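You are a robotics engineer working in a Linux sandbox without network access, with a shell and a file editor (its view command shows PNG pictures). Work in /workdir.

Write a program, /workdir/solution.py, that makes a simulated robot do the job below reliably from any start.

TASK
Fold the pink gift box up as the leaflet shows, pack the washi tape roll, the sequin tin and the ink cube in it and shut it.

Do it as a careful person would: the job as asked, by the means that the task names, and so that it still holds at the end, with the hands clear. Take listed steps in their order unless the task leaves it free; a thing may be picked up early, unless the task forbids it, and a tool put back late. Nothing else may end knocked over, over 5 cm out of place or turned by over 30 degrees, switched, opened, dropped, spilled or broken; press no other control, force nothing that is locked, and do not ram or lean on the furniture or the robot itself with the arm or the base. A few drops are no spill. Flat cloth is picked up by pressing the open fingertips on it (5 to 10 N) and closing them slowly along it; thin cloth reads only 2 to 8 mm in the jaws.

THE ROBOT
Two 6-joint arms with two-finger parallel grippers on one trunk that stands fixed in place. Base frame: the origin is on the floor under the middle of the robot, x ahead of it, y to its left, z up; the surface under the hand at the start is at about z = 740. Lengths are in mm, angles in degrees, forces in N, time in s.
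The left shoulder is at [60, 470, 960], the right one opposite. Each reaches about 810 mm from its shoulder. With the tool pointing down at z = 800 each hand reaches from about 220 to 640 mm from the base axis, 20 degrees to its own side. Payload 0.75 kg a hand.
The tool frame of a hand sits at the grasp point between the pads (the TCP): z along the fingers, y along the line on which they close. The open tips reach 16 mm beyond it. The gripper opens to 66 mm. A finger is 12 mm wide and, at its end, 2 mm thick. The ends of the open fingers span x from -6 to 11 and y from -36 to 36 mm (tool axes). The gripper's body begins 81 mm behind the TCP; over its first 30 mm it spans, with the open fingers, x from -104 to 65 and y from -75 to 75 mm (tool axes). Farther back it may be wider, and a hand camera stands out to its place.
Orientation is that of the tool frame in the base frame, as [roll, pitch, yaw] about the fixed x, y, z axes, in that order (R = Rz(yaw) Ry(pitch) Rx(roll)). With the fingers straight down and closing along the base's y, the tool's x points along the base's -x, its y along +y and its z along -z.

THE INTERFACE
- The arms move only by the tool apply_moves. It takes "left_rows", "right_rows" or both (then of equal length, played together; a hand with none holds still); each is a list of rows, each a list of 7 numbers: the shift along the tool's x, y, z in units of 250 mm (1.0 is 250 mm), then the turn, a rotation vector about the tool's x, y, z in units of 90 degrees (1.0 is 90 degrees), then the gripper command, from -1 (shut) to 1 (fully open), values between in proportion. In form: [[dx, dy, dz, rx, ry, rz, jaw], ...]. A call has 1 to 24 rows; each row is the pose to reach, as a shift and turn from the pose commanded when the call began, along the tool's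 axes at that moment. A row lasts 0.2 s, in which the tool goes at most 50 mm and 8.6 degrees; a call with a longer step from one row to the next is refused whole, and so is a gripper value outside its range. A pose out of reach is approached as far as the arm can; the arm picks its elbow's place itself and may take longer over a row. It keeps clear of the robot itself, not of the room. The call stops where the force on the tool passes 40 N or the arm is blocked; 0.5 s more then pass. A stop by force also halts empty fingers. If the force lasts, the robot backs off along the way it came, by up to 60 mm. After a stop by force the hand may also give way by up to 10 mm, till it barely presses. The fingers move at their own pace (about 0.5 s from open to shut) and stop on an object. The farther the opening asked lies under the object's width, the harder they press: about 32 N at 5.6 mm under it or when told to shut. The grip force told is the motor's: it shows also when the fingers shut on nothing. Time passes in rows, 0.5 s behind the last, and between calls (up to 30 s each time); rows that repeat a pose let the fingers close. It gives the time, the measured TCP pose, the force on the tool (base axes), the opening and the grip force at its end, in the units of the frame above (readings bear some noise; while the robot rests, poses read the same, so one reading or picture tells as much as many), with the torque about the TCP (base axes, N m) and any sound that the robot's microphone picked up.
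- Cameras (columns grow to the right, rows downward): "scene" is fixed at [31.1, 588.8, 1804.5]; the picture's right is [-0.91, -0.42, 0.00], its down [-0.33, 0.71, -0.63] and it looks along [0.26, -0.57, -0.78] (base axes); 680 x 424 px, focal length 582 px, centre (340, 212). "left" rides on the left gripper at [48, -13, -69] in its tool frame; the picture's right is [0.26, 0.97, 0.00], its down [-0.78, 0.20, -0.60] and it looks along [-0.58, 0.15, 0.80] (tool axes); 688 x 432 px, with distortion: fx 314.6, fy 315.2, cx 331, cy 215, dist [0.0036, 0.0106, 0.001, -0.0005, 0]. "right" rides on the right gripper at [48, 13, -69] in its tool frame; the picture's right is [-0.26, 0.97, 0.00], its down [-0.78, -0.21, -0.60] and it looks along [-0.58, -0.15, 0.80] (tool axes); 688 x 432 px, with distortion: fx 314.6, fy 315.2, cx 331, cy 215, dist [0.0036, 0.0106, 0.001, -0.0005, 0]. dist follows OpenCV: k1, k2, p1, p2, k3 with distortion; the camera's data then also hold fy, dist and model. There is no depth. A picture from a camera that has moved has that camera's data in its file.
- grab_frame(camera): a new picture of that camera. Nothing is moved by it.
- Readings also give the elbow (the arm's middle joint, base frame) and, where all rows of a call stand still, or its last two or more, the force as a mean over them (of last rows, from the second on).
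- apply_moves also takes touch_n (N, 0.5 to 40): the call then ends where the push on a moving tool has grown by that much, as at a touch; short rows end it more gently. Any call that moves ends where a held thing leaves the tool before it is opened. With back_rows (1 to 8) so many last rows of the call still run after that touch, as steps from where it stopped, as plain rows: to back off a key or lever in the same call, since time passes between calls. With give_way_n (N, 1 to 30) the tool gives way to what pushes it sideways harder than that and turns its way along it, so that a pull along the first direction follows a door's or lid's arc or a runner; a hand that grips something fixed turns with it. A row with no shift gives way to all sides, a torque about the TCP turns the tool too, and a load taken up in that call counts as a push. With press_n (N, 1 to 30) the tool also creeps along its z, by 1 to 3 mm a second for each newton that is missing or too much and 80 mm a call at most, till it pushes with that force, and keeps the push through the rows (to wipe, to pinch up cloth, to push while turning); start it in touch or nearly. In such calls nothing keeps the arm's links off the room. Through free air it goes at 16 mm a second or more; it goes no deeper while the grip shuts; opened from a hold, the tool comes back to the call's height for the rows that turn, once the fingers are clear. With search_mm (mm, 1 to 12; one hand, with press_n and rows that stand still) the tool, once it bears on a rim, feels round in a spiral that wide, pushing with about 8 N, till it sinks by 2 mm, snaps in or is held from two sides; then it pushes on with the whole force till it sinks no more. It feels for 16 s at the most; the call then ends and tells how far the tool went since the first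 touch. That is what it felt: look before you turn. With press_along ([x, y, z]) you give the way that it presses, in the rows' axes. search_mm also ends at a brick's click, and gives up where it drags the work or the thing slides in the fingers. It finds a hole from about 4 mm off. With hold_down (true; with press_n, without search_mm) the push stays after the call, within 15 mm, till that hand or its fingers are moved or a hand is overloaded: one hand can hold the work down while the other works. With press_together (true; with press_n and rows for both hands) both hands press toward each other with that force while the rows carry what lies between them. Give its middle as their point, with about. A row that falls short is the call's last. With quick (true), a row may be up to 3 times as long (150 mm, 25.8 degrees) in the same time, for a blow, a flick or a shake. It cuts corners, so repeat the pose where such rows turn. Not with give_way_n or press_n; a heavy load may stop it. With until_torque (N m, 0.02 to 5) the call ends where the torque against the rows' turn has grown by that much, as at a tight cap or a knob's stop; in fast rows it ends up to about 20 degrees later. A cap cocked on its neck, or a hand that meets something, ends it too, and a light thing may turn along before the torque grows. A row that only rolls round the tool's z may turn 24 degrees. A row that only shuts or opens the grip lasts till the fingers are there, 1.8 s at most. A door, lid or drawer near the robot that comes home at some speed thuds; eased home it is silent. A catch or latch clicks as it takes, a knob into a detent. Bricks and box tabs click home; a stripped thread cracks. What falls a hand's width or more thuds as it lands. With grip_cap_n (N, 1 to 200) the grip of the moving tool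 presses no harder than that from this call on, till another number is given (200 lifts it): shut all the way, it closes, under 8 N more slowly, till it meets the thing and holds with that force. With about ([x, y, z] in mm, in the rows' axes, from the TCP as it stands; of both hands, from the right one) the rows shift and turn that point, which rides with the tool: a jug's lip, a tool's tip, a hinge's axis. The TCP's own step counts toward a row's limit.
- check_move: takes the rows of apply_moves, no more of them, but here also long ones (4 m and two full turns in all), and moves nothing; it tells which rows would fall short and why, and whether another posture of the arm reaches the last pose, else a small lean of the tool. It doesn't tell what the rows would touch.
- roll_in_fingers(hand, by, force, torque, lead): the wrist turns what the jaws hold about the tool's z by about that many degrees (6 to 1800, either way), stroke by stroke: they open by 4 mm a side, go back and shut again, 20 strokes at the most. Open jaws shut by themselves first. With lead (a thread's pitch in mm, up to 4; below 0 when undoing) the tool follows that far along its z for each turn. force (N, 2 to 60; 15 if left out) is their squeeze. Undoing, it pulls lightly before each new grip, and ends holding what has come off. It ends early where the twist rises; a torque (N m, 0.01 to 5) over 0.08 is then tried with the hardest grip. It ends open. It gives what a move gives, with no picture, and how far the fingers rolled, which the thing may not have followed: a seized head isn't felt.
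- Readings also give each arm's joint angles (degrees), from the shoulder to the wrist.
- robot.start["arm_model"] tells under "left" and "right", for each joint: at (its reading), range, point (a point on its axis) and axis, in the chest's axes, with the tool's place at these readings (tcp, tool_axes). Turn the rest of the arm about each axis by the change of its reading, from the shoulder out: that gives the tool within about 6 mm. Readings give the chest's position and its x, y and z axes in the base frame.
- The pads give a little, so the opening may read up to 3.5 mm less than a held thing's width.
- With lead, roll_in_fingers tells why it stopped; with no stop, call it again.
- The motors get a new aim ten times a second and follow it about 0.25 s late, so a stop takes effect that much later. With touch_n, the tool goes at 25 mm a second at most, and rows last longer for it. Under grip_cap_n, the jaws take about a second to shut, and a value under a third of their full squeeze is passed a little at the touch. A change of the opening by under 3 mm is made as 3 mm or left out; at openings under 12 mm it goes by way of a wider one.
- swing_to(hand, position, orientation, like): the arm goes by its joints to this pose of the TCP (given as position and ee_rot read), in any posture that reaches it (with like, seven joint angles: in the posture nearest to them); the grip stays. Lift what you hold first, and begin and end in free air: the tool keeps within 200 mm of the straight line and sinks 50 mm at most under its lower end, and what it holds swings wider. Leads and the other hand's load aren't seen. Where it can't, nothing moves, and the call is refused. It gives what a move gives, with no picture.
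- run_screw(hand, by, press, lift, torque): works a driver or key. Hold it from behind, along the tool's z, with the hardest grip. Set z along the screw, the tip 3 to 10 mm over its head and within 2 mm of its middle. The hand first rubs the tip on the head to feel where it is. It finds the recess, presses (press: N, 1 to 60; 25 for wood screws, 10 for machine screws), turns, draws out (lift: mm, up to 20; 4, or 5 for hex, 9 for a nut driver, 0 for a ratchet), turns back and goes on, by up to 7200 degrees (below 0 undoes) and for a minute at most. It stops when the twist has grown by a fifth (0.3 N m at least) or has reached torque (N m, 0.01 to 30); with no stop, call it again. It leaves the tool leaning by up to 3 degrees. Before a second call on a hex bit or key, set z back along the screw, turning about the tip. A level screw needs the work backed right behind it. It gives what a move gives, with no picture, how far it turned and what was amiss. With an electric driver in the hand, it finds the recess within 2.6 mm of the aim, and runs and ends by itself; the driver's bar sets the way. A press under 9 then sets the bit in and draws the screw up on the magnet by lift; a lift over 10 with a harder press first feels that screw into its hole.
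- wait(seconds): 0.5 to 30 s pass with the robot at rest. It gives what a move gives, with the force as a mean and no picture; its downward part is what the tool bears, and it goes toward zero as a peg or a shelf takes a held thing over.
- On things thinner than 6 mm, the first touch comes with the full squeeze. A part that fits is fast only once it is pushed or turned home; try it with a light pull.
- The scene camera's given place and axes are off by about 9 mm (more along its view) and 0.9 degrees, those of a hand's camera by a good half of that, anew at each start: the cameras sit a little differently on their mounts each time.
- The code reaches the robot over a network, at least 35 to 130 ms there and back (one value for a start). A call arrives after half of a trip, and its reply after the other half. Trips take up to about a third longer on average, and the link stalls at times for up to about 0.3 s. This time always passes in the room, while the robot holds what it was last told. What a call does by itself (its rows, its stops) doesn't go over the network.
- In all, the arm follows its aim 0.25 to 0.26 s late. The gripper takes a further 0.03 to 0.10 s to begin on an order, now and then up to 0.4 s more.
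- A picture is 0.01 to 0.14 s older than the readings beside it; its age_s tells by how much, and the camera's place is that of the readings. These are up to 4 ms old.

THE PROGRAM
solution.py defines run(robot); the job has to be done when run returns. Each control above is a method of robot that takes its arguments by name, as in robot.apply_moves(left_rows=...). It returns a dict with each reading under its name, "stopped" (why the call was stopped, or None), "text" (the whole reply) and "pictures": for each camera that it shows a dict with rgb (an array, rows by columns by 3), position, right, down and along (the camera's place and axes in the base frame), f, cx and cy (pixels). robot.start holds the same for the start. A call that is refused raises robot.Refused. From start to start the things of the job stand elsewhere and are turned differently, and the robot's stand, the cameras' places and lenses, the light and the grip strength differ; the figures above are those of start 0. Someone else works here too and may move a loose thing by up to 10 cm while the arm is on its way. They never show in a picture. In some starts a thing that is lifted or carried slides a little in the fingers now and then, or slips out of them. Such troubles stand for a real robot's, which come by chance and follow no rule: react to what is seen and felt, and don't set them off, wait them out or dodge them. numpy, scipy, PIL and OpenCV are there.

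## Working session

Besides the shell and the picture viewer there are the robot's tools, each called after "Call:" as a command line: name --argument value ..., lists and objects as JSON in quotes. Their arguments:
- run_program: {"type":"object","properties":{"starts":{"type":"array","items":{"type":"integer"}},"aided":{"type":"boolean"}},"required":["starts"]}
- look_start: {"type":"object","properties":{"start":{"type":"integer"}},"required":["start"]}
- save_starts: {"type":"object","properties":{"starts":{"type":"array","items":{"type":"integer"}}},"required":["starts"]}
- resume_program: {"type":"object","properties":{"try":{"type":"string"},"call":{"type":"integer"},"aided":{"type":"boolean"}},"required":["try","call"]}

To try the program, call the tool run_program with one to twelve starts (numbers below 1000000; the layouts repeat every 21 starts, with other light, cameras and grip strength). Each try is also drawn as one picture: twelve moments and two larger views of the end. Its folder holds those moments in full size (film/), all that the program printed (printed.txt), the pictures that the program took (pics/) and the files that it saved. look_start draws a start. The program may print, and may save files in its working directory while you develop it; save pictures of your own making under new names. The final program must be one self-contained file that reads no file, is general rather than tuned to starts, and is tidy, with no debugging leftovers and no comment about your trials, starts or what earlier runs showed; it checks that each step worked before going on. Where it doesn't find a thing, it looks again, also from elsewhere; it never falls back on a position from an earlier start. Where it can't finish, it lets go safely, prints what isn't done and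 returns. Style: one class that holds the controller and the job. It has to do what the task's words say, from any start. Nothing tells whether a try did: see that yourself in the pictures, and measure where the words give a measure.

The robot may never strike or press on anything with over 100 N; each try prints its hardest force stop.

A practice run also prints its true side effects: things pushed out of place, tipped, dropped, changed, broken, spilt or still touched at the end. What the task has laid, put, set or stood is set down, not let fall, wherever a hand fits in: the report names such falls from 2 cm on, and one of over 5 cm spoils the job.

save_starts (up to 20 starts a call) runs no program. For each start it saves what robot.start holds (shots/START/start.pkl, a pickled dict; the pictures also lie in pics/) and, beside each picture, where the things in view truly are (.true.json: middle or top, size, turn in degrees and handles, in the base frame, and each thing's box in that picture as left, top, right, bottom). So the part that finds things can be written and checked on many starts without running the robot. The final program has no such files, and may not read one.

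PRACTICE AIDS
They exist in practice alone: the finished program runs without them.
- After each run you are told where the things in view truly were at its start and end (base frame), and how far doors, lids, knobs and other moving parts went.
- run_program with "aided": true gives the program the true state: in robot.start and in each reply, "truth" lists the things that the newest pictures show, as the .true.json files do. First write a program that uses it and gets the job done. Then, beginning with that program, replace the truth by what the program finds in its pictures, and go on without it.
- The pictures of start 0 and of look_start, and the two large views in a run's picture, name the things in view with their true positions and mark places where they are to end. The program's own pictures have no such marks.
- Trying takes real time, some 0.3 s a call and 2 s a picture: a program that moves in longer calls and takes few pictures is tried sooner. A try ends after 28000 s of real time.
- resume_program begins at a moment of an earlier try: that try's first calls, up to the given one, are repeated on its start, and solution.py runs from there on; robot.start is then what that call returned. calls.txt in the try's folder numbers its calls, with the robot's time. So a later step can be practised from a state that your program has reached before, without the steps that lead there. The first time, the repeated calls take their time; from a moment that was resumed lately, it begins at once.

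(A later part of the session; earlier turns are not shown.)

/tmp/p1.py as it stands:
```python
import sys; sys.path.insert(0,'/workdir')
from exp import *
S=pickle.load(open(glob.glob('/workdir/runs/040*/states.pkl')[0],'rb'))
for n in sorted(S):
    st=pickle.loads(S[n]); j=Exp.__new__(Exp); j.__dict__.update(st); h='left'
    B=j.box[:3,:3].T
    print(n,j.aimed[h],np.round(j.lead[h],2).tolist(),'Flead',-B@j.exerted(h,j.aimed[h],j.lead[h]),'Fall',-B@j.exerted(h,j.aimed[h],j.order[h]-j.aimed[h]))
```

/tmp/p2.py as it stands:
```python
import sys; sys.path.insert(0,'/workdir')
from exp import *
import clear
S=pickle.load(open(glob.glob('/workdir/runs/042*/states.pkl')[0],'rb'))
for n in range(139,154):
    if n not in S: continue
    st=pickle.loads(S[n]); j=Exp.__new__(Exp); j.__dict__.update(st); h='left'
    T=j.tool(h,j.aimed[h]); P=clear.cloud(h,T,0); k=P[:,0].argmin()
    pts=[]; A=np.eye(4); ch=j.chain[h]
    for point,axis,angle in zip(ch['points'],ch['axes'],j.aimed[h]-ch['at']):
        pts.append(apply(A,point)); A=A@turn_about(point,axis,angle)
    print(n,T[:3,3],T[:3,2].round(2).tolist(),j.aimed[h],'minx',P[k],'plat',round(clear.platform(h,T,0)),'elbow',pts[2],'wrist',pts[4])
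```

```bash
cd /workdir && sed -n 330,620p p1.py
```

```text
# ---------------------------------------------------------------- pictures


def project(lens, local):
    depth = np.maximum(local[..., 2], 1e-3)
    x, y = np.clip(local[..., 0] / depth, -4, 4), np.clip(local[..., 1] / depth, -4, 4)
    k1, k2, p1, p2, _ = lens.get("dist", np.zeros(5))
    r = x * x + y * y
    grow = 1 + k1 * r + k2 * r * r
    u = x * grow + 2 * p1 * x * y + p2 * (r + 2 * x * x)
    v = y * grow + 2 * p2 * x * y + p1 * (r + 2 * y * y)
    return np.stack([lens["f"] * u + lens["cx"], lens.get("fy", lens["f"]) * v + lens["cy"]], -1)


def sample(image, pixels):
    return map_coordinates(image, [pixels[..., 1], pixels[..., 0]], order=1, cval=np.nan)


def analyse(picture):
    """A picture with its brightness (1 is the table), its pinkness (1 is the card) and what the robot leaves shown."""
    rgb = cv2.GaussianBlur(picture["rgb"].astype(np.float32), (0, 0), 0.7)
    logs = np.log(rgb + 12)
    light = rgb.max(2) / np.percentile(rgb.mean(2), 92)
    magenta = logs @ (1, -2, 1)
    pink = (magenta - min(np.percentile(magenta[light > 0.6], 15), 0.05)) / 0.4
    plain = (light > 0.6) & (np.abs(pink) < 0.25) & (np.ptp(logs, axis=2) < 0.35)
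    white = np.median(rgb[plain], 0) if plain.sum() > 500 else np.full(3, rgb.max())
    tint = rgb / white @ (1, -2, 1)
    tint /= np.median(tint[pink > 0.7]) if (pink > 0.7).sum() > 500 else 0.4
    dark = np.uint8((light < 0.42) & (pink < 0.85) & (logs[..., 1] - logs[..., 0] < 0.3))
    shown = 1.0 - cv2.dilate(cv2.morphologyEx(dark, cv2.MORPH_OPEN, np.ones((6, 6))), np.ones((5, 5)))
    votes = np.float32(np.clip(4 * pink - 2, -1, 1) * shown)
    return dict(picture, light=light, shown=shown, votes=votes, colour=logs - np.log(white + 12),
                layers=np.float32(np.dstack([tint, logs.mean(2), pink, shown])),
                coarse=cv2.resize(votes, None, fx=0.5, fy=0.5, interpolation=cv2.INTER_AREA))


def softened(errors, scale):
    """Errors reshaped so that least squares on them ignores outliers."""
    return np.sign(errors) * np.sqrt(np.log1p((errors / scale) ** 2))


def peaks(strength, offsets, preferred):
    """Along each row: the offset of the most preferred peak, and its strength."""
    k = np.clip(preferred.argmax(1), 1, len(offsets) - 2)
    a, b, c = (strength[np.arange(len(k)), k + i] for i in (-1, 0, 1))
    return offsets[k] + 0.25 * np.clip((a - c) / np.minimum(a - 2 * b + c, -1e-9), -2, 2), b


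def image_normals(lens, local, along, outward):
    pixels = project(lens, local)
    normals = unit(project(lens, local + 0.2 * along) - pixels) @ [[0, -1], [1, 0]]
    side = ((project(lens, local + 0.2 * outward) - pixels) * normals).sum(1)
    return pixels, normals * np.where(side < 0, -1, 1)[:, None]


def each(poses, points):
    """Each point moved by its own pose."""
    return np.einsum("nij,nj->ni", poses[:, :3, :3], points) + poses[:, :3, 3]


def card_depths(poses, rays):
    """How far along each ray from the camera each panel lies; inf where the ray misses it."""
    back = poses[:, :3, :3].transpose(0, 2, 1)
    eye, rays = -back @ poses[:, :3, 3:], back @ rays.T
    u = (CARD / 2 - eye[:, 2]) / np.where(np.abs(rays[:, 2]) < 1e-6, 1e-6, rays[:, 2])
    outside = BOUNDS[..., :2] @ (eye[:, :2] + u[:, None] * rays[:, :2]) + BOUNDS[..., 2:]
    return np.where((u > 0) & (outside.max(1) <= 0), u, np.inf)


def card_outline(view, poses):
    """The edges that a camera sees of panels posed in its frame.

    Gives their panel, flat point, pixel and outward normal, and whether card lies beyond them.
    """
    panel, points, along, crease = OUTLINE
    R = poses[panel, :3, :3]
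    rays, tangent, up = each(poses[panel], points), np.einsum("nij,nj->ni", R, along), R[:, :, 2]
    out, side = np.cross(tangent, up), unit(np.cross(tangent, rays))
    side *= np.where((side * out).sum(1) < 0, -1, 1)[:, None]
    facing, cut_shows = -(unit(rays) * up).sum(1), -(unit(rays) * out).sum(1) > 0.35
    offset = np.where(crease[:, None], side, up * np.sign(facing)[:, None] * CARD / 2)
    depths = card_depths(poses, rays + 2.5 * side)
    depths[panel, np.arange(len(panel))] = np.inf
    covered = np.isfinite(depths.min(0)) & (crease | ~cut_shows)
    keep = ((depths.min(0) > 1.02) & (card_depths(poses, rays - side).min(0) > 0.98) & (rays[:, 2] > 25)
            & np.where(crease, ~covered, np.abs(facing) > 0.08))
    pixels, normals = image_normals(view, (rays + offset)[keep], tangent[keep], side[keep])
    return panel[keep], (points + np.einsum("nji,nj->ni", R, offset))[keep], pixels, normals, covered[keep]


def edge_profiles(view, pixels, normals, covered, offsets):
    """How much each point, moved along its normal, looks like the card's edge, and whether it is shown."""
    def layers(step):
        at = np.float32(pixels[:, None] + normals[:, None] * (offsets[:, None] + step))
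        return np.moveaxis(cv2.remap(view["layers"], at, None, cv2.INTER_LINEAR), 2, 0)

    if not len(pixels):
        return np.zeros((2, 0, len(offsets)))
    inner, outer = layers(-1.5), layers(1.5)
    tint, grey, pink, _ = inner - outer
    strength = np.where(covered[:, None], np.hypot(grey / 0.25, pink / 0.35) * (outer[2] > 0.4),
                        np.minimum(tint / 0.55, 1.6 * pink + 0.3))
    shown = inner[3] * outer[3]
    return np.maximum(strength, 0) * (inner[2] > 0.4) * shown, shown


def agreement(view, poses):
    """How well the card's silhouette covers the pink, and its edges lie on edges."""
    mask = np.zeros(view["coarse"].shape, np.uint8)
    for T, corners in zip(poses, CORNERS):
        local = apply(T, corners)
        if local[:, 2].min() > 25:
            cv2.fillPoly(mask, [np.int32((project(view, local) - 0.5) * 8)], 1, shift=4)
    strength, shown = edge_profiles(view, *card_outline(view, poses)[2:], np.array([-1.0, 1.0]))
    return (0.16 * cv2.mean(view["coarse"], mask)[0] * cv2.countNonZero(mask)
            + ((np.minimum(strength, 1).max(1) - 0.35) * shown.min(1)).sum())


Matches = namedtuple("Matches", "panel flat pixels normals sought")


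def match_edges(view, poses, reach):
    """The card's edges that are found within so many pixels of their places."""
    panel, flat, pixels, normals, covered = card_outline(view, poses)
    offsets = np.arange(-reach - 0.5, reach + 0.6, 0.5)
    strength, shown = edge_profiles(view, pixels, normals, covered, offsets)
    offset, strength = peaks(strength, offsets, np.tanh(strength) * (1 - 0.3 * (offsets / reach) ** 2))
    sought = shown[:, len(offsets) // 2] > 0.9
    good = sought & (strength > 0.5)
    return Matches(panel[good], flat[good], (pixels + normals * offset[:, None])[good], normals[good],
                   sought.sum())


def misses(view, poses, found):
    return ((project(view, each(poses[found.panel], found.flat)) - found.pixels) * found.normals).sum(1)


def find_blank(views, cameras):
    """Rough place (x, y, yaw) of the flat blank in pictures, and how well it matches."""
    cell, half, votes = 4.0, 85, 0.0
    xs, ys = np.arange(150, 750, cell), np.arange(-480, 400, cell)
    grid = np.stack(np.broadcast_arrays(xs[:, None], ys[None], TABLE_Z + CARD), -1)
    for view, camera in zip(views, cameras):
        local = apply(inv(camera), grid)
        votes = votes + np.nan_to_num(sample(view["votes"], project(view, local))) * (local[..., 2] > 25)
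    votes, best = np.float32(np.clip(votes, -1, 1)), (None, -np.inf)
    for yaw in np.arange(-60, 60.1, 1.5):
        shape = np.zeros((2 * half + 1, 2 * half + 1), np.float32)
        for corners in CORNERS:
            cv2.fillPoly(shape, [np.int32(((corners @ rot(Z, yaw).T)[:, 1::-1] / cell + half) * 16)], 1.0, shift=4)
        kernel = 2 * shape - cv2.dilate(shape, np.ones((13, 13)))
        score = cv2.filter2D(votes, -1, kernel, borderType=cv2.BORDER_CONSTANT) / np.abs(kernel).sum()
        i, j = np.unravel_index(score.argmax(), score.shape)
        if score[i, j] > best[1]:
            best = (np.array([xs[i], ys[j], yaw]), score[i, j])
    return best


def lock_on(view, camera):
    """Match the flat blank in one picture whose camera is known only roughly."""
    start, change = inv(on_table(*find_blank([view], [camera])[0])) @ camera, np.zeros(6)
    flat = stacked(FLAT)
    for reach in (20, 12, 8, 4):
        found = match_edges(view, inv(nudged(start, change)) @ flat, reach)
        change = least_squares(lambda c: np.r_[
            softened(misses(view, inv(nudged(start, c)) @ flat, found), reach / 5),
            c / [5, 5, 5, 1.5, 1.5, 1.5]], change, max_nfev=10).x
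    return found


def fit_mount(hand, views):
    """The camera's shift on a hand, from the open fingers' outline, and that outline's errors for any mount."""
    lens, light = views[0], np.minimum(np.max([view["light"] for view in views], 0), 0.7)
    points, along, outward = finger_outline(np.median([view["opening"] for view in views]))
    shift = np.zeros(3)

    def errors(mount):
        return ((project(lens, apply(inv(mount), points)) - pixels) * normals).sum(1)[rise > 0.12]

    for reach in (40, 25, 12, 6, 3):
        T = inv(shifted(MOUNT[hand], shift))
        pixels, normals = image_normals(lens, apply(T, points), along @ T[:3, :3].T, outward @ T[:3, :3].T)
        offsets = np.arange(-reach - 1.5, reach + 1.6, 0.5)
        profile = sample(light, pixels[:, None] + normals[:, None] * offsets[:, None])
        rise, offsets = np.nan_to_num(profile[:, 6:] - profile[:, :-6]), offsets[3:-3]
        offset, rise = peaks(rise, offsets, rise * (1 - 0.25 * (offsets / reach) ** 2))
        pixels = pixels + normals * offset[:, None]
        shift = least_squares(lambda s: np.r_[softened(errors(shifted(MOUNT[hand], s)), reach / 4), s / 10], shift).x
    return shift, errors


def fit_box(views, cameras, place, angles, free):
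    """Fit the box's place and its creases to pictures; the free creases may stand anywhere in their ranges.

    Gives the place, the angles, and the share of the edges in view that were found.
    """
    first = np.r_[place, [angles[name] for name in CREASES]]
    spread = np.r_[30, 30, 10, [12 if name in free else 2.5 for name in CREASES]]

    def poses(x):
        folded = on_table(*x[:3]) @ stacked(dict(zip(CREASES, x[3:])))
        return [inv(camera) @ folded for camera in cameras]

    def score(x):
        return sum(map(agreement, views, poses(x))) - 2 * np.log1p(((x - first) / spread) ** 2).sum()

    def climb(x):
        best, moves = score(x), np.vstack([np.eye(3, len(x)), -np.eye(3, len(x))])
        moves[:, 2] *= 0.4
        for step in (20, 8, 3):
            for _ in range(8):
                scores = [score(x + step * move) for move in moves]
                if max(scores) <= best:
                    break
                x, best = x + step * moves[np.argmax(scores)], max(scores)
        return x

    def scan(x):
        for name, (low, high) in free.items():
            values = np.r_[x[3 + CREASES.index(name)], np.arange(low, high, 3)]
            tries = np.tile(x, (len(values), 1))
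            tries[:, 3 + CREASES.index(name)] = values
            x = max(tries, key=score)
        return x

    def refine(x, reaches):
        centre = x.copy()

        def errors(x):
            seen = np.concatenate(list(map(misses, views, poses(x), found)))
            return np.r_[softened(seen, reach / 4) / 2, (x - centre) / spread]

        for reach in reaches:
            found = [match_edges(view, seen, reach) for view, seen in zip(views, poses(x))]
            x = least_squares(errors, x, max_nfev=6).x
        return x, sum(len(f.panel) for f in found) / (sum(f.sought for f in found) + 10)

    x, _ = refine(scan(climb(first)), (12, 6, 3))
    x, share = refine(scan(x), (6, 3, 2))
    return x[:3], dict(zip(CREASES, x[3:])), share


# ---------------------------------------------------------------- the things to pack

# Its width, whether it is square, its spot on the box's floor, and its colour as
# least differences between the logarithms of red, green and blue.
Thing = namedtuple("Thing", "width square spot colour")
THINGS = {
    "washi tape roll": Thing(49, False, (-24, -24), [((-1, 1, 0), 0.28), ((-1, 0, 1), 0.2)]),
    "sequin tin": Thing(42, False, (34, 14), [((0, 1, -1), 0.62), ((-1, 1, 0), -0.45)]),
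    "ink cube": Thing(35, True, (-32, 32), [((0, -1, 1), 0.33), ((-1, 0, 1), 0.08)]),
}
THING_HEIGHT = 20.0


def thing_corners(thing):
    """The corners of a thing that stands at the origin."""
    turns = np.arange(45, 405, 90 if thing.square else 12)
    ring = np.c_[cos(turns), sin(turns)] * thing.width / (np.sqrt(2) if thing.square else 2)
    return np.array([(x, y, z) for x, y in ring for z in (1.0, THING_HEIGHT)])


def find_thing(view, camera, thing, level):
    """The place (x, y, yaw) of a thing that stands at a height over the table, or None."""
    mask = np.uint8(np.all([view["colour"] @ weights > least for weights, least in thing.colour], 0))
    mask = cv2.morphologyEx(cv2.morphologyEx(mask, cv2.MORPH_OPEN, np.ones((2, 2))), cv2.MORPH_CLOSE, np.ones((5, 5)))
    ways = np.c_[cos(np.arange(0, 360, 15)), sin(np.arange(0, 360, 15))]
    corners, best = thing_corners(thing) + level * Z, (0.55, None)
    for contour in cv2.findContours(mask, cv2.RETR_EXTERNAL, cv2.CHAIN_APPROX_SIMPLE)[0]:
        hull = cv2.convexHull(contour)[:, 0].astype(float)
        middle = (hull.min(0) + hull.max(0)) / 2
        ray = camera[:3, :3] @ np.r_[(middle - (view["cx"], view["cy"])) / view["f"], 1]
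        depth = (TABLE_Z + level + THING_HEIGHT / 2 - camera[2, 3]) / min(ray[2], -1e-3)
        if depth > 520 or not 0.5 < np.ptp(hull, axis=0).max() * depth / view["f"] / thing.width < 2.2:
            continue

        def errors(place):
            pixels = project(view, apply(inv(camera) @ on_table(*place), corners))
            return ((pixels @ ways.T).max(0) - (hull @ ways.T).max(0)) * depth / view["f"]

        for yaw in (0, 30, 60) if thing.square else (0,):
            start = np.r_[(camera[:3, 3] + depth * ray)[:2], yaw]
            place = least_squares(lambda p: np.r_[softened(errors(p), 1.5), (p - start) / 40], start).x
            error = errors(place)
            quality = np.mean(1 / (1 + (error / (1.5 + depth / 200)) ** 2))
            if error.min() > -3 - depth / 100 and quality > best[0]:
                best = (quality, place)
    return best[1]
```

```bash
cd /workdir && sed -n 1,380p p2.py
```

```text
# ---------------------------------------------------------------- the job

# Between which x the box stands for work on its walls, and where (x, y, yaw) for the later steps.
FOR_NEAR, FOR_FAR, FOR_BOTH, FOR_ANY = (412, 442), (384, 414), (400, 428), (388, 438)
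FOR_WINGS, FOR_FLAP, FOR_PACKING = (420, 30, -24), (410, 10, 0), (395, 25, -12)
RANGES = dict(side=(0, 110), ear=(-60, 120), front=(0, 100), rim=(0, 100), inner=(0, 100),
              back=(0, 95), lid=(-10, 100), wing=(-10, 120), flap=(-10, 120))
SIDES, WINGS = ("near side", "far side"), ("near wing", "far wing")
EARS = ("near front ear", "near back ear", "far front ear", "far back ear")
FRONT, LID = ("front", "rim", "inner"), ("back", "lid")


class Failed(Exception):
    """A step of the job that could not be done."""


class GiftBoxJob:
    """Drives the two soft arms, keeps track of the box and does the job step by step."""

    def __init__(self, robot):
        self.robot = robot
        self.chain = {hand: arm_chain(robot.start, hand) for hand in HANDS}
        self.offset = {hand: np.zeros(6) for hand in HANDS}
        self.mount = dict(MOUNT)
        self.jaw = {hand: robot.start[hand + "_opening"] for hand in HANDS}
        self.stiction = {hand: STICTION.copy() for hand in HANDS}
        self.lead = {hand: np.zeros(6) for hand in HANDS}
        self.load = {hand: np.zeros(6) for hand in HANDS}
        self.q, self.aimed, self.order = {}, {}, {}
        self.box, self.angles = None, dict(FLAT)
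        self.handle = None  # the left tool in the box frame, while it holds the front wall
        self.carrying = False
        self.eased = set()  # creases that have had their first bend
        self.packed = {}  # the things in the box, and where they stand in it
        self.tries, self.clicks = Counter(), 0
        self.read(robot.start)
        for hand in HANDS:
            self.anchor(hand)

    # ------------------------------------------------------------ the arms

    def read(self, reply):
        self.reply = reply
        self.clicks += reply.get("text", "").count("click")
        for hand in HANDS:
            R = Rotation.from_euler("xyz", reply[hand + "_ee_rot"], degrees=True).as_matrix()
            told = np.array(reply[hand + "_joint angles"])[JOINTS]
            q, miss = inverse(self.chain[hand], pose(reply[hand + "_position"], R), told)
            self.q[hand] = q if miss < 1 and np.abs(q - told).max() < 1 else told

    def wait(self, seconds):
        self.read(self.robot.wait(seconds=seconds))

    def opening(self, hand):
        return self.reply[hand + "_opening"]

    def anchor(self, hand):
        """Take the arm to be resting, with the load that is planned for it, where it is read."""
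        self.aimed[hand] = self.q[hand].copy()
        self.order[hand] = self.q[hand] + self.lead[hand] + self.strain(hand, self.q[hand], self.load[hand])

    def strain(self, hand, q, load):
        """How far the soft joints give under a force (N) and torque (N mm) at the tool."""
        return np.degrees(load @ forward(self.chain[hand], q)[1] / 1000 / STIFFNESS)

    def exerted(self, hand, q, strain):
        """The force at the tool for which the motors work when the joints give so far."""
        J = forward(self.chain[hand], q)[1] * [[1], [1], [1], [100], [100], [100]]
        return np.linalg.solve(J @ J.T + 100 * np.eye(6), J @ (np.radians(strain) * STIFFNESS * 1000))[:3]

    def tool(self, hand, q=None):
        q = self.q[hand] if q is None else q
        return forward(self.chain[hand], q + self.offset[hand])[0]

    def joints_for(self, hand, goal, near=None):
        near = self.aimed[hand] if near is None else near
        q, miss = inverse(self.chain[hand], goal, near + self.offset[hand])
        return q - self.offset[hand], miss

    def effort(self, hand, path):
        """How hard a path is to follow from the best posture for its start, and that posture."""
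        q, _ = self.joints_for(hand, path[0], np.array([55, 30, 70, 0, 40, 0.0]))
        poses = [blend(a, b, u) for a, b in zip(path, path[1:])
                 for u in np.linspace(0, 1, int(gap(a, b)[1] / 12) + 2)[1:]]
        body = hand_spheres(hand, 0)[12:]
        room = min((room_distance(apply(T, body[:, :3])) - body[:, 3]).min() for T in path)
        best = (np.inf, None)
        for flip in (0, 180, -180):
            for turn in (0, 360, -360):
                start = q * [1, 1, 1, 1, -1 if flip else 1, 1] + [0, 0, 0, flip, 0, turn - flip]
                if np.abs(start).max() > 200 or start[4] < 0:
                    continue
                start, miss = self.joints_for(hand, path[0], start)
                cost, last = 0.3 * np.abs(start - self.aimed[hand]).sum() + abs(start[3]), start
                elbow, wrist = start[2], start[4]
                for goal in poses:
                    if miss > 3:
                        break
                    following, miss = self.joints_for(hand, goal, last)
                    cost, last = cost + np.abs(following - last).sum(), following
                    elbow, wrist = min(elbow, last[2]), min(wrist, last[4])
                cost += 8 * max(50 - elbow, 0) + 15 * max(15 - wrist, 0) + 60 * max(8 - room, 0)
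                if miss <= 3 and cost < best[0]:
                    best = (cost, start)
        return best

    def choose(self, hand, choices, path_for, penalty=lambda choice: 0):
        """The choice whose path the arm follows most easily, and the posture to start in."""
        rated = [self.effort(hand, path_for(choice)) for choice in choices]
        best = np.argmin([cost + penalty(choice) for (cost, _), choice in zip(rated, choices)])
        if rated[best][1] is None:
            raise Failed(f"the {hand} hand cannot reach {path_for(choices[0])[0][:3, 3].round()}")
        return choices[best], rated[best][1]

    def posture(self, hand, *path):
        return self.choose(hand, [path], list)[1]

    def plan(self, hand, path, speed):
        """Rows along a path: joint angles, the lead against friction, the load and the opening."""
        q, lead, load, jaw = self.aimed[hand], self.lead[hand], self.load[hand], self.jaw[hand]
        steps = []
        for goal, force, opening, firm in (p if isinstance(p, Stop) else Stop(p) for p in path):
            force, opening = np.r_[force, np.zeros(6)][:6], jaw if opening is None else opening
            first, here, u, stride = q, self.tool(hand, q), 0.0, 1.0
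            while u < 1:
                v = min(1.0, u + stride)
                following, miss = ((first + (goal - first) * v, 0) if goal.ndim == 1 else
                                   self.joints_for(hand, blend(here, goal, v), q))
                distance, angle = gap(self.tool(hand, q), self.tool(hand, following))
                excess = max(distance / (0.2 * speed), angle / min(6.0, 0.08 * speed),
                             np.abs(following - q).max() / 10, abs(opening - jaw) * (v - u) / 16,
                             np.linalg.norm((force - load)[:3]) * (v - u) / 4)
                if excess > 1 and v - u > 0.004:
                    stride = (v - u) / min(excess * 1.05, 4)
                    continue
                if miss > 8 or max(distance / 40, angle / 7.5) > 1:
                    raise Failed(f"the {hand} hand cannot reach {goal[:3, 3].round()}")
                lead = np.clip(lead + 12 * (following - q), -self.stiction[hand], self.stiction[hand])
                q, u, now = following, v, load + (force - load) * v
                if firm:
                    push = -self.exerted(hand, q, lead + self.strain(hand, q, now))[2]
                    now[2] += push - np.clip(push, *firm)
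                last = steps[-1][2] if steps else self.load[hand]
                for share in np.linspace(0, 1, int(abs(now[2] - last[2]) / 6) + 2)[1:]:
                    steps.append((q, lead, last + (now - last) * share, jaw + (opening - jaw) * v))
                stride *= min(2, 0.95 / max(excess, 0.1))
            load, jaw = force, opening
        for i in range(len(steps) - 2, -1, -1):  # the gripper leaves out changes under 3 mm
            if abs(steps[i][3] - steps[i + 1][3]) < 3.2:
                steps[i] = (*steps[i][:3], steps[i + 1][3])
        return steps

    def rows(self, hand, steps):
        """The rows of one call; the arm is then taken to aim at their end."""
        base, rows = inv(forward(self.chain[hand], self.order[hand])[0]), []
        for q, lead, load, jaw in steps:
            self.aimed[hand], self.lead[hand], self.load[hand], self.jaw[hand] = q, lead, load, jaw
            self.order[hand] = q + lead + self.strain(hand, q, load)
            step = base @ forward(self.chain[hand], self.order[hand])[0]
            rows.append([*step[:3, 3] / 250, *rotvec(step[:3, :3]) / 90,
                         min(jaw / 33 - 1, 1.0) if jaw >= 6 else -1.0])
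        return rows

    def move(self, speed=140, jaw=None, free=True, rest=1, options=None, **paths):
        """Take one or both hands along their paths; fails where something stops them."""
        self.jaw.update(jaw or {})
        plans = {hand: self.plan(hand, path, speed) for hand, path in paths.items()}
        count, first, slips, stopped = max(map(len, plans.values())) + rest, 0, 0, None
        while first < count and not stopped:
            rows = {hand + "_rows": self.rows(hand, (plan + plan[-1:] * count)[first:min(count, first + 24)])
                    for hand, plan in plans.items()}
            try:
                self.read(self.robot.apply_moves(**rows, **(options or {})))
                stopped = self.reply["stopped"] or ("out of reach" in self.reply["text"] and "out of reach")
            except self.robot.Refused as refusal:
                stopped = str(refusal)
            slipped = re.search(r"row (\d+).*left the tool", stopped or "")
            if slipped and not self.carrying and slips < 4:
                first, slips, stopped = first + max(int(slipped[1]) - 2, 0), slips + 1, None
                self.order.update({hand: self.q[hand].copy() for hand in plans})
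            else:
                first += 24
        for hand in plans:
            if stopped:
                self.lead[hand], self.load[hand] = np.zeros(6), np.zeros(6)
            if stopped or (free and not self.load[hand].any()):
                self.anchor(hand)
        if stopped:
            raise Failed(stopped)

    def settle(self, hand, goal, within):
        """Bring a hand accurately to a pose, aiming past it where the joints stick."""
        past, last = np.zeros(3), None
        for _ in range(5):
            distance, angle = gap(self.tool(hand), goal)
            if distance < within and angle < 1:
                break
            error = (goal - self.tool(hand))[:3, 3]
            if last is not None:
                stuck = (error * last > 0) & (np.abs(error) > 0.6 * np.abs(last))
                past = np.where(stuck, np.clip(past + error, -5, 5), 0)
            last, before = error, self.lead[hand]
            self.anchor(hand)
            self.move(speed=60, free=False, **{hand: [Stop(shifted(goal, past), self.load[hand])]})
            if not self.load[hand].any():
                turned = np.abs(self.lead[hand] - before) > 1.4 * self.stiction[hand]
                overshoot = (self.q[hand] - self.aimed[hand]) * np.sign(self.lead[hand]) * turned
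                self.stiction[hand] = np.clip(self.stiction[hand] - 0.35 * overshoot, 0.3 * STICTION, 1.5 * STICTION)
                self.lead[hand] = np.clip(self.lead[hand], -self.stiction[hand], self.stiction[hand])
                self.anchor(hand)

    def spheres(self, hand, q, opening):
        """Spheres that fill out a hand and its forearm, as their middles and radii."""
        model, T, chain = hand_spheres(hand, opening), self.tool(hand, q), self.chain[hand]
        elbow = chain["points"][2]
        for i in (1, 0):
            elbow = apply(turn_about(chain["points"][i], chain["axes"][i], q[i] - chain["at"][i]), elbow)
        if self.carrying and hand == "right":
            model = np.vstack([model, (3, 0, 12, 27)])
        forearm = np.linspace(apply(T, (0, 0, -200)), elbow, 6)[1:]
        return np.vstack([apply(T, model[:, :3]), forearm]), np.r_[model[:, 3], np.full(5, 38)]

    def clearances(self, hand, postures, opening):
        """A hand's least distances, in any of the postures, from the card, the room and the other hand."""
        other = OTHER[hand]
        theirs, sizes = self.spheres(other, self.aimed[other], self.jaw[other])
        points, radii = map(np.concatenate, zip(*(self.spheres(hand, q, opening) for q in postures)))
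        card = card_distance(panel_poses(self.angles), apply(inv(self.box), points))
        room = np.minimum(room_distance(points), points[:, 2] - TABLE_Z)
        apart = (np.linalg.norm(points[:, None] - theirs, axis=2) - sizes).min(1)
        return np.array([(distance - radii).min() for distance in (card, room, apart)])

    def route(self, hand, goal, opening):
        """Postures that lead to one, clear of everything: directly, or raised at either end."""
        def raised(q, lift):
            T = self.tool(hand, q)
            inward = unit((self.chain[hand]["points"][1] - T[:3, 3]) * (1, 1, 0))
            return self.joints_for(hand, shifted(T, lift * Z + inward * max(lift - 60, 0)), q)[0]

        start, best = self.aimed[hand], (-np.inf, None)
        needed = np.minimum(self.clearances(hand, [start, goal], opening) - 3, (22, 15, 25))
        for lifts in ((0, 0), (50, 0), (0, 50), (50, 50), (110, 50), (50, 110), (110, 110), (170, 110), (170, 170)):
            way = [start, raised(start, lifts[0]), raised(goal, lifts[1]), goal]
            postures = [q for a, b in zip(way, way[1:]) for q in np.linspace(a, b, int(np.abs(b - a).max() / 5) + 2)]
            spare = (self.clearances(hand, postures, opening) - needed).min()
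            if spare > best[0]:
                best = (spare, [q for q, lift in zip(way[1:3], lifts) if lift] + [goal])
            if spare >= 0:
                break
        return best[1]

    def swing(self, hand, posture, opening, *then):
        """Take a hand through free air to a posture, and on along a path."""
        way = self.route(hand, posture, max(opening, self.opening(hand)))
        self.move(speed=175, options=FULL_GRIP, **{hand: [Stop(q, jaw=opening) for q in way]})
        if then:
            self.move(**{hand: list(then)})

    def shut_on(self, hand, T, rest=4):
        self.move(rest=rest, options=FULL_GRIP, **{hand: [Stop(T, jaw=0)]})

    def withdraw(self, hand, distance=75):
        T = self.tool(hand)
        self.move(**{hand: [T, backed(T, distance)]})

    def park(self, hand):
        s = SIGN[hand]
        self.swing(hand, self.posture(hand, pose((330, s * 290, 980), aim(-s * 40, 15))), 66)

    def back_off(self):
        """After a mishap: ease off, loosen the fingers and draw the hands away from the work."""
        self.handle, self.carrying = None, False
        for hand in reversed(HANDS):
            T, opening = self.tool(hand), min(self.opening(hand) + 14, 66)
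            if self.box is None or T[2, 3] > TABLE_Z + 200:
                continue
            for way in ([backed(T, 60), shifted(backed(T, 60), 30 * Z)], [shifted(T, 60 * Z)]):
                try:
                    self.move(speed=80, options=FULL_GRIP, **{hand: [T, Stop(T, jaw=opening)] + way})
                    break
                except Failed:
                    T = self.tool(hand)

    # ------------------------------------------------------------ seeing

    def look(self, hand):
        view = analyse(self.robot.grab_frame(camera=hand)["pictures"][hand])
        return dict(view, hand=hand, q=self.q[hand], opening=self.opening(hand))

    def camera(self, view):
        if "hand" in view:
            return self.tool(view["hand"], view["q"]) @ self.mount[view["hand"]]
        return pose(view["position"], np.transpose([view["right"], view["down"], view["along"]]))

    def look_at(self, hand, target, heading, lean, distance, roll=0.0):
        """Take a picture of a point, from as near to the wanted place as the arm gets."""
        goal = viewpoint(hand, target, aim(heading, lean, roll), distance)
        shoulder = self.chain[hand]["points"][1]
        for _ in range(20):
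            wrist = apply(goal, (0, 0, -200)) - shoulder
            if 300 < np.linalg.norm(wrist) < 570:
                break
            goal = shifted(goal, 10 * unit(wrist * (1, 1, 0)) * np.sign(400 - np.linalg.norm(wrist)))
        self.swing(hand, self.posture(hand, goal), 66)
        return self.look(hand)

    def survey(self):
        """Find the flat blank and calibrate both arms on pictures of it."""
        views = [analyse(picture) for picture in self.robot.start["pictures"].values()]
        for _ in range(4):
            place, match = find_blank(views, [self.camera(view) for view in views])
            self.box, views = on_table(*place) if match > 0.2 else on_table(410, 40, 0), []
            for hand in HANDS:
                s = SIGN[hand]
                self.park(OTHER[hand])
                for heading, lean, distance, roll, y in ((50, 12, 290, 0, -30), (55, 25, 270, 70, -20),
                                                         (55, 25, 270, -70, -20), (80, 35, 220, 0, -20),
                                                         (25, 20, 200, 20, 0)):
                    target = apply(self.box, (0, y - 45 * (s < 0), 0))
                    views.append(self.look_at(hand, target, -s * heading, lean, distance, s * roll))
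            if self.calibrate(views):
                return
        raise Failed("the flat box was not found")

    def calibrate(self, views):
        """Fit joint offsets, camera mounts and the blank's place to pictures; true if they all agree."""
        def adopt(x):
            for hand, part in zip(HANDS, x[:24].reshape(2, 12)):
                self.offset[hand], self.mount[hand] = part[:6], nudged(MOUNT[hand], part[6:])
            self.box = on_table(*x[24:])

        def poses(view):
            return inv(self.camera(view)) @ self.box @ flat

        def errors(x):
            adopt(x)
            return np.concatenate(
                [softened(misses(view, poses(view), f), scale) / 2 for view, f in zip(views, found)]
                + [softened(fingers[hand](self.mount[hand]), 0.5) for hand in HANDS] + [x[:24] / spread])

        flat, fingers, x = stacked(FLAT), {}, np.zeros(27)
        spread = np.tile([0.7, 0.7, 0.7, 2.5, 2.5, 2.5, 5, 5, 5, 0.5, 0.5, 0.5], 2)
        for k, hand in enumerate(HANDS):
            x[12 * k + 6:12 * k + 9], fingers[hand] = fit_mount(hand, [v for v in views if v["hand"] == hand])
        adopt(x)
        x[24:] = find_blank(views, [self.camera(view) for view in views])[0]
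        found = [lock_on(view, self.camera(view)) for view in views]
        for scale in (8, 2, 0.7, 0.7):
            x = least_squares(errors, x, max_nfev=8).x
            adopt(x)
            if scale < 1:
                found = [match_edges(view, poses(view), 4) for view in views]
        return all(np.sum(np.abs(misses(view, poses(view), f)) < 2) > 0.5 * f.sought + 10
                   for view, f in zip(views, found))

    def box_view(self, hand, heading, distance=290):
        """A picture of the box from the hand's own side."""
        s, raised = SIGN[hand], self.angles["back"] + self.angles["lid"]
        if raised < 15:
            target = (0, 25 * s, 10)
        else:
            target = (0, -100, 30) if raised < 60 and hand == "right" else (0, 0, 30)
        if raised >= 60:
            heading, distance = heading + 10, distance + 50
        return self.look_at(hand, apply(self.box, target), place_of(self.box)[2] - s * heading, 18, distance)

    def fit(self, views, creases=()):
        """Fit the box to pictures; true if it matches them, and only then is the fit kept."""
        free = {name: RANGES[name.split()[-1]] for name in creases}
        place, angles, share = fit_box(views, [self.camera(v) for v in views], place_of(self.box), self.angles, free)
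        if share > 0.6:
            self.box = on_table(*place)
            self.angles = {name: float(np.clip(angles[name], *RANGES[name.split()[-1]])) for name in CREASES}
            if self.handle is not None:
                self.handle = inv(self.box) @ self.tool("left")
        return share > 0.6

    def observe(self, creases=()):
```

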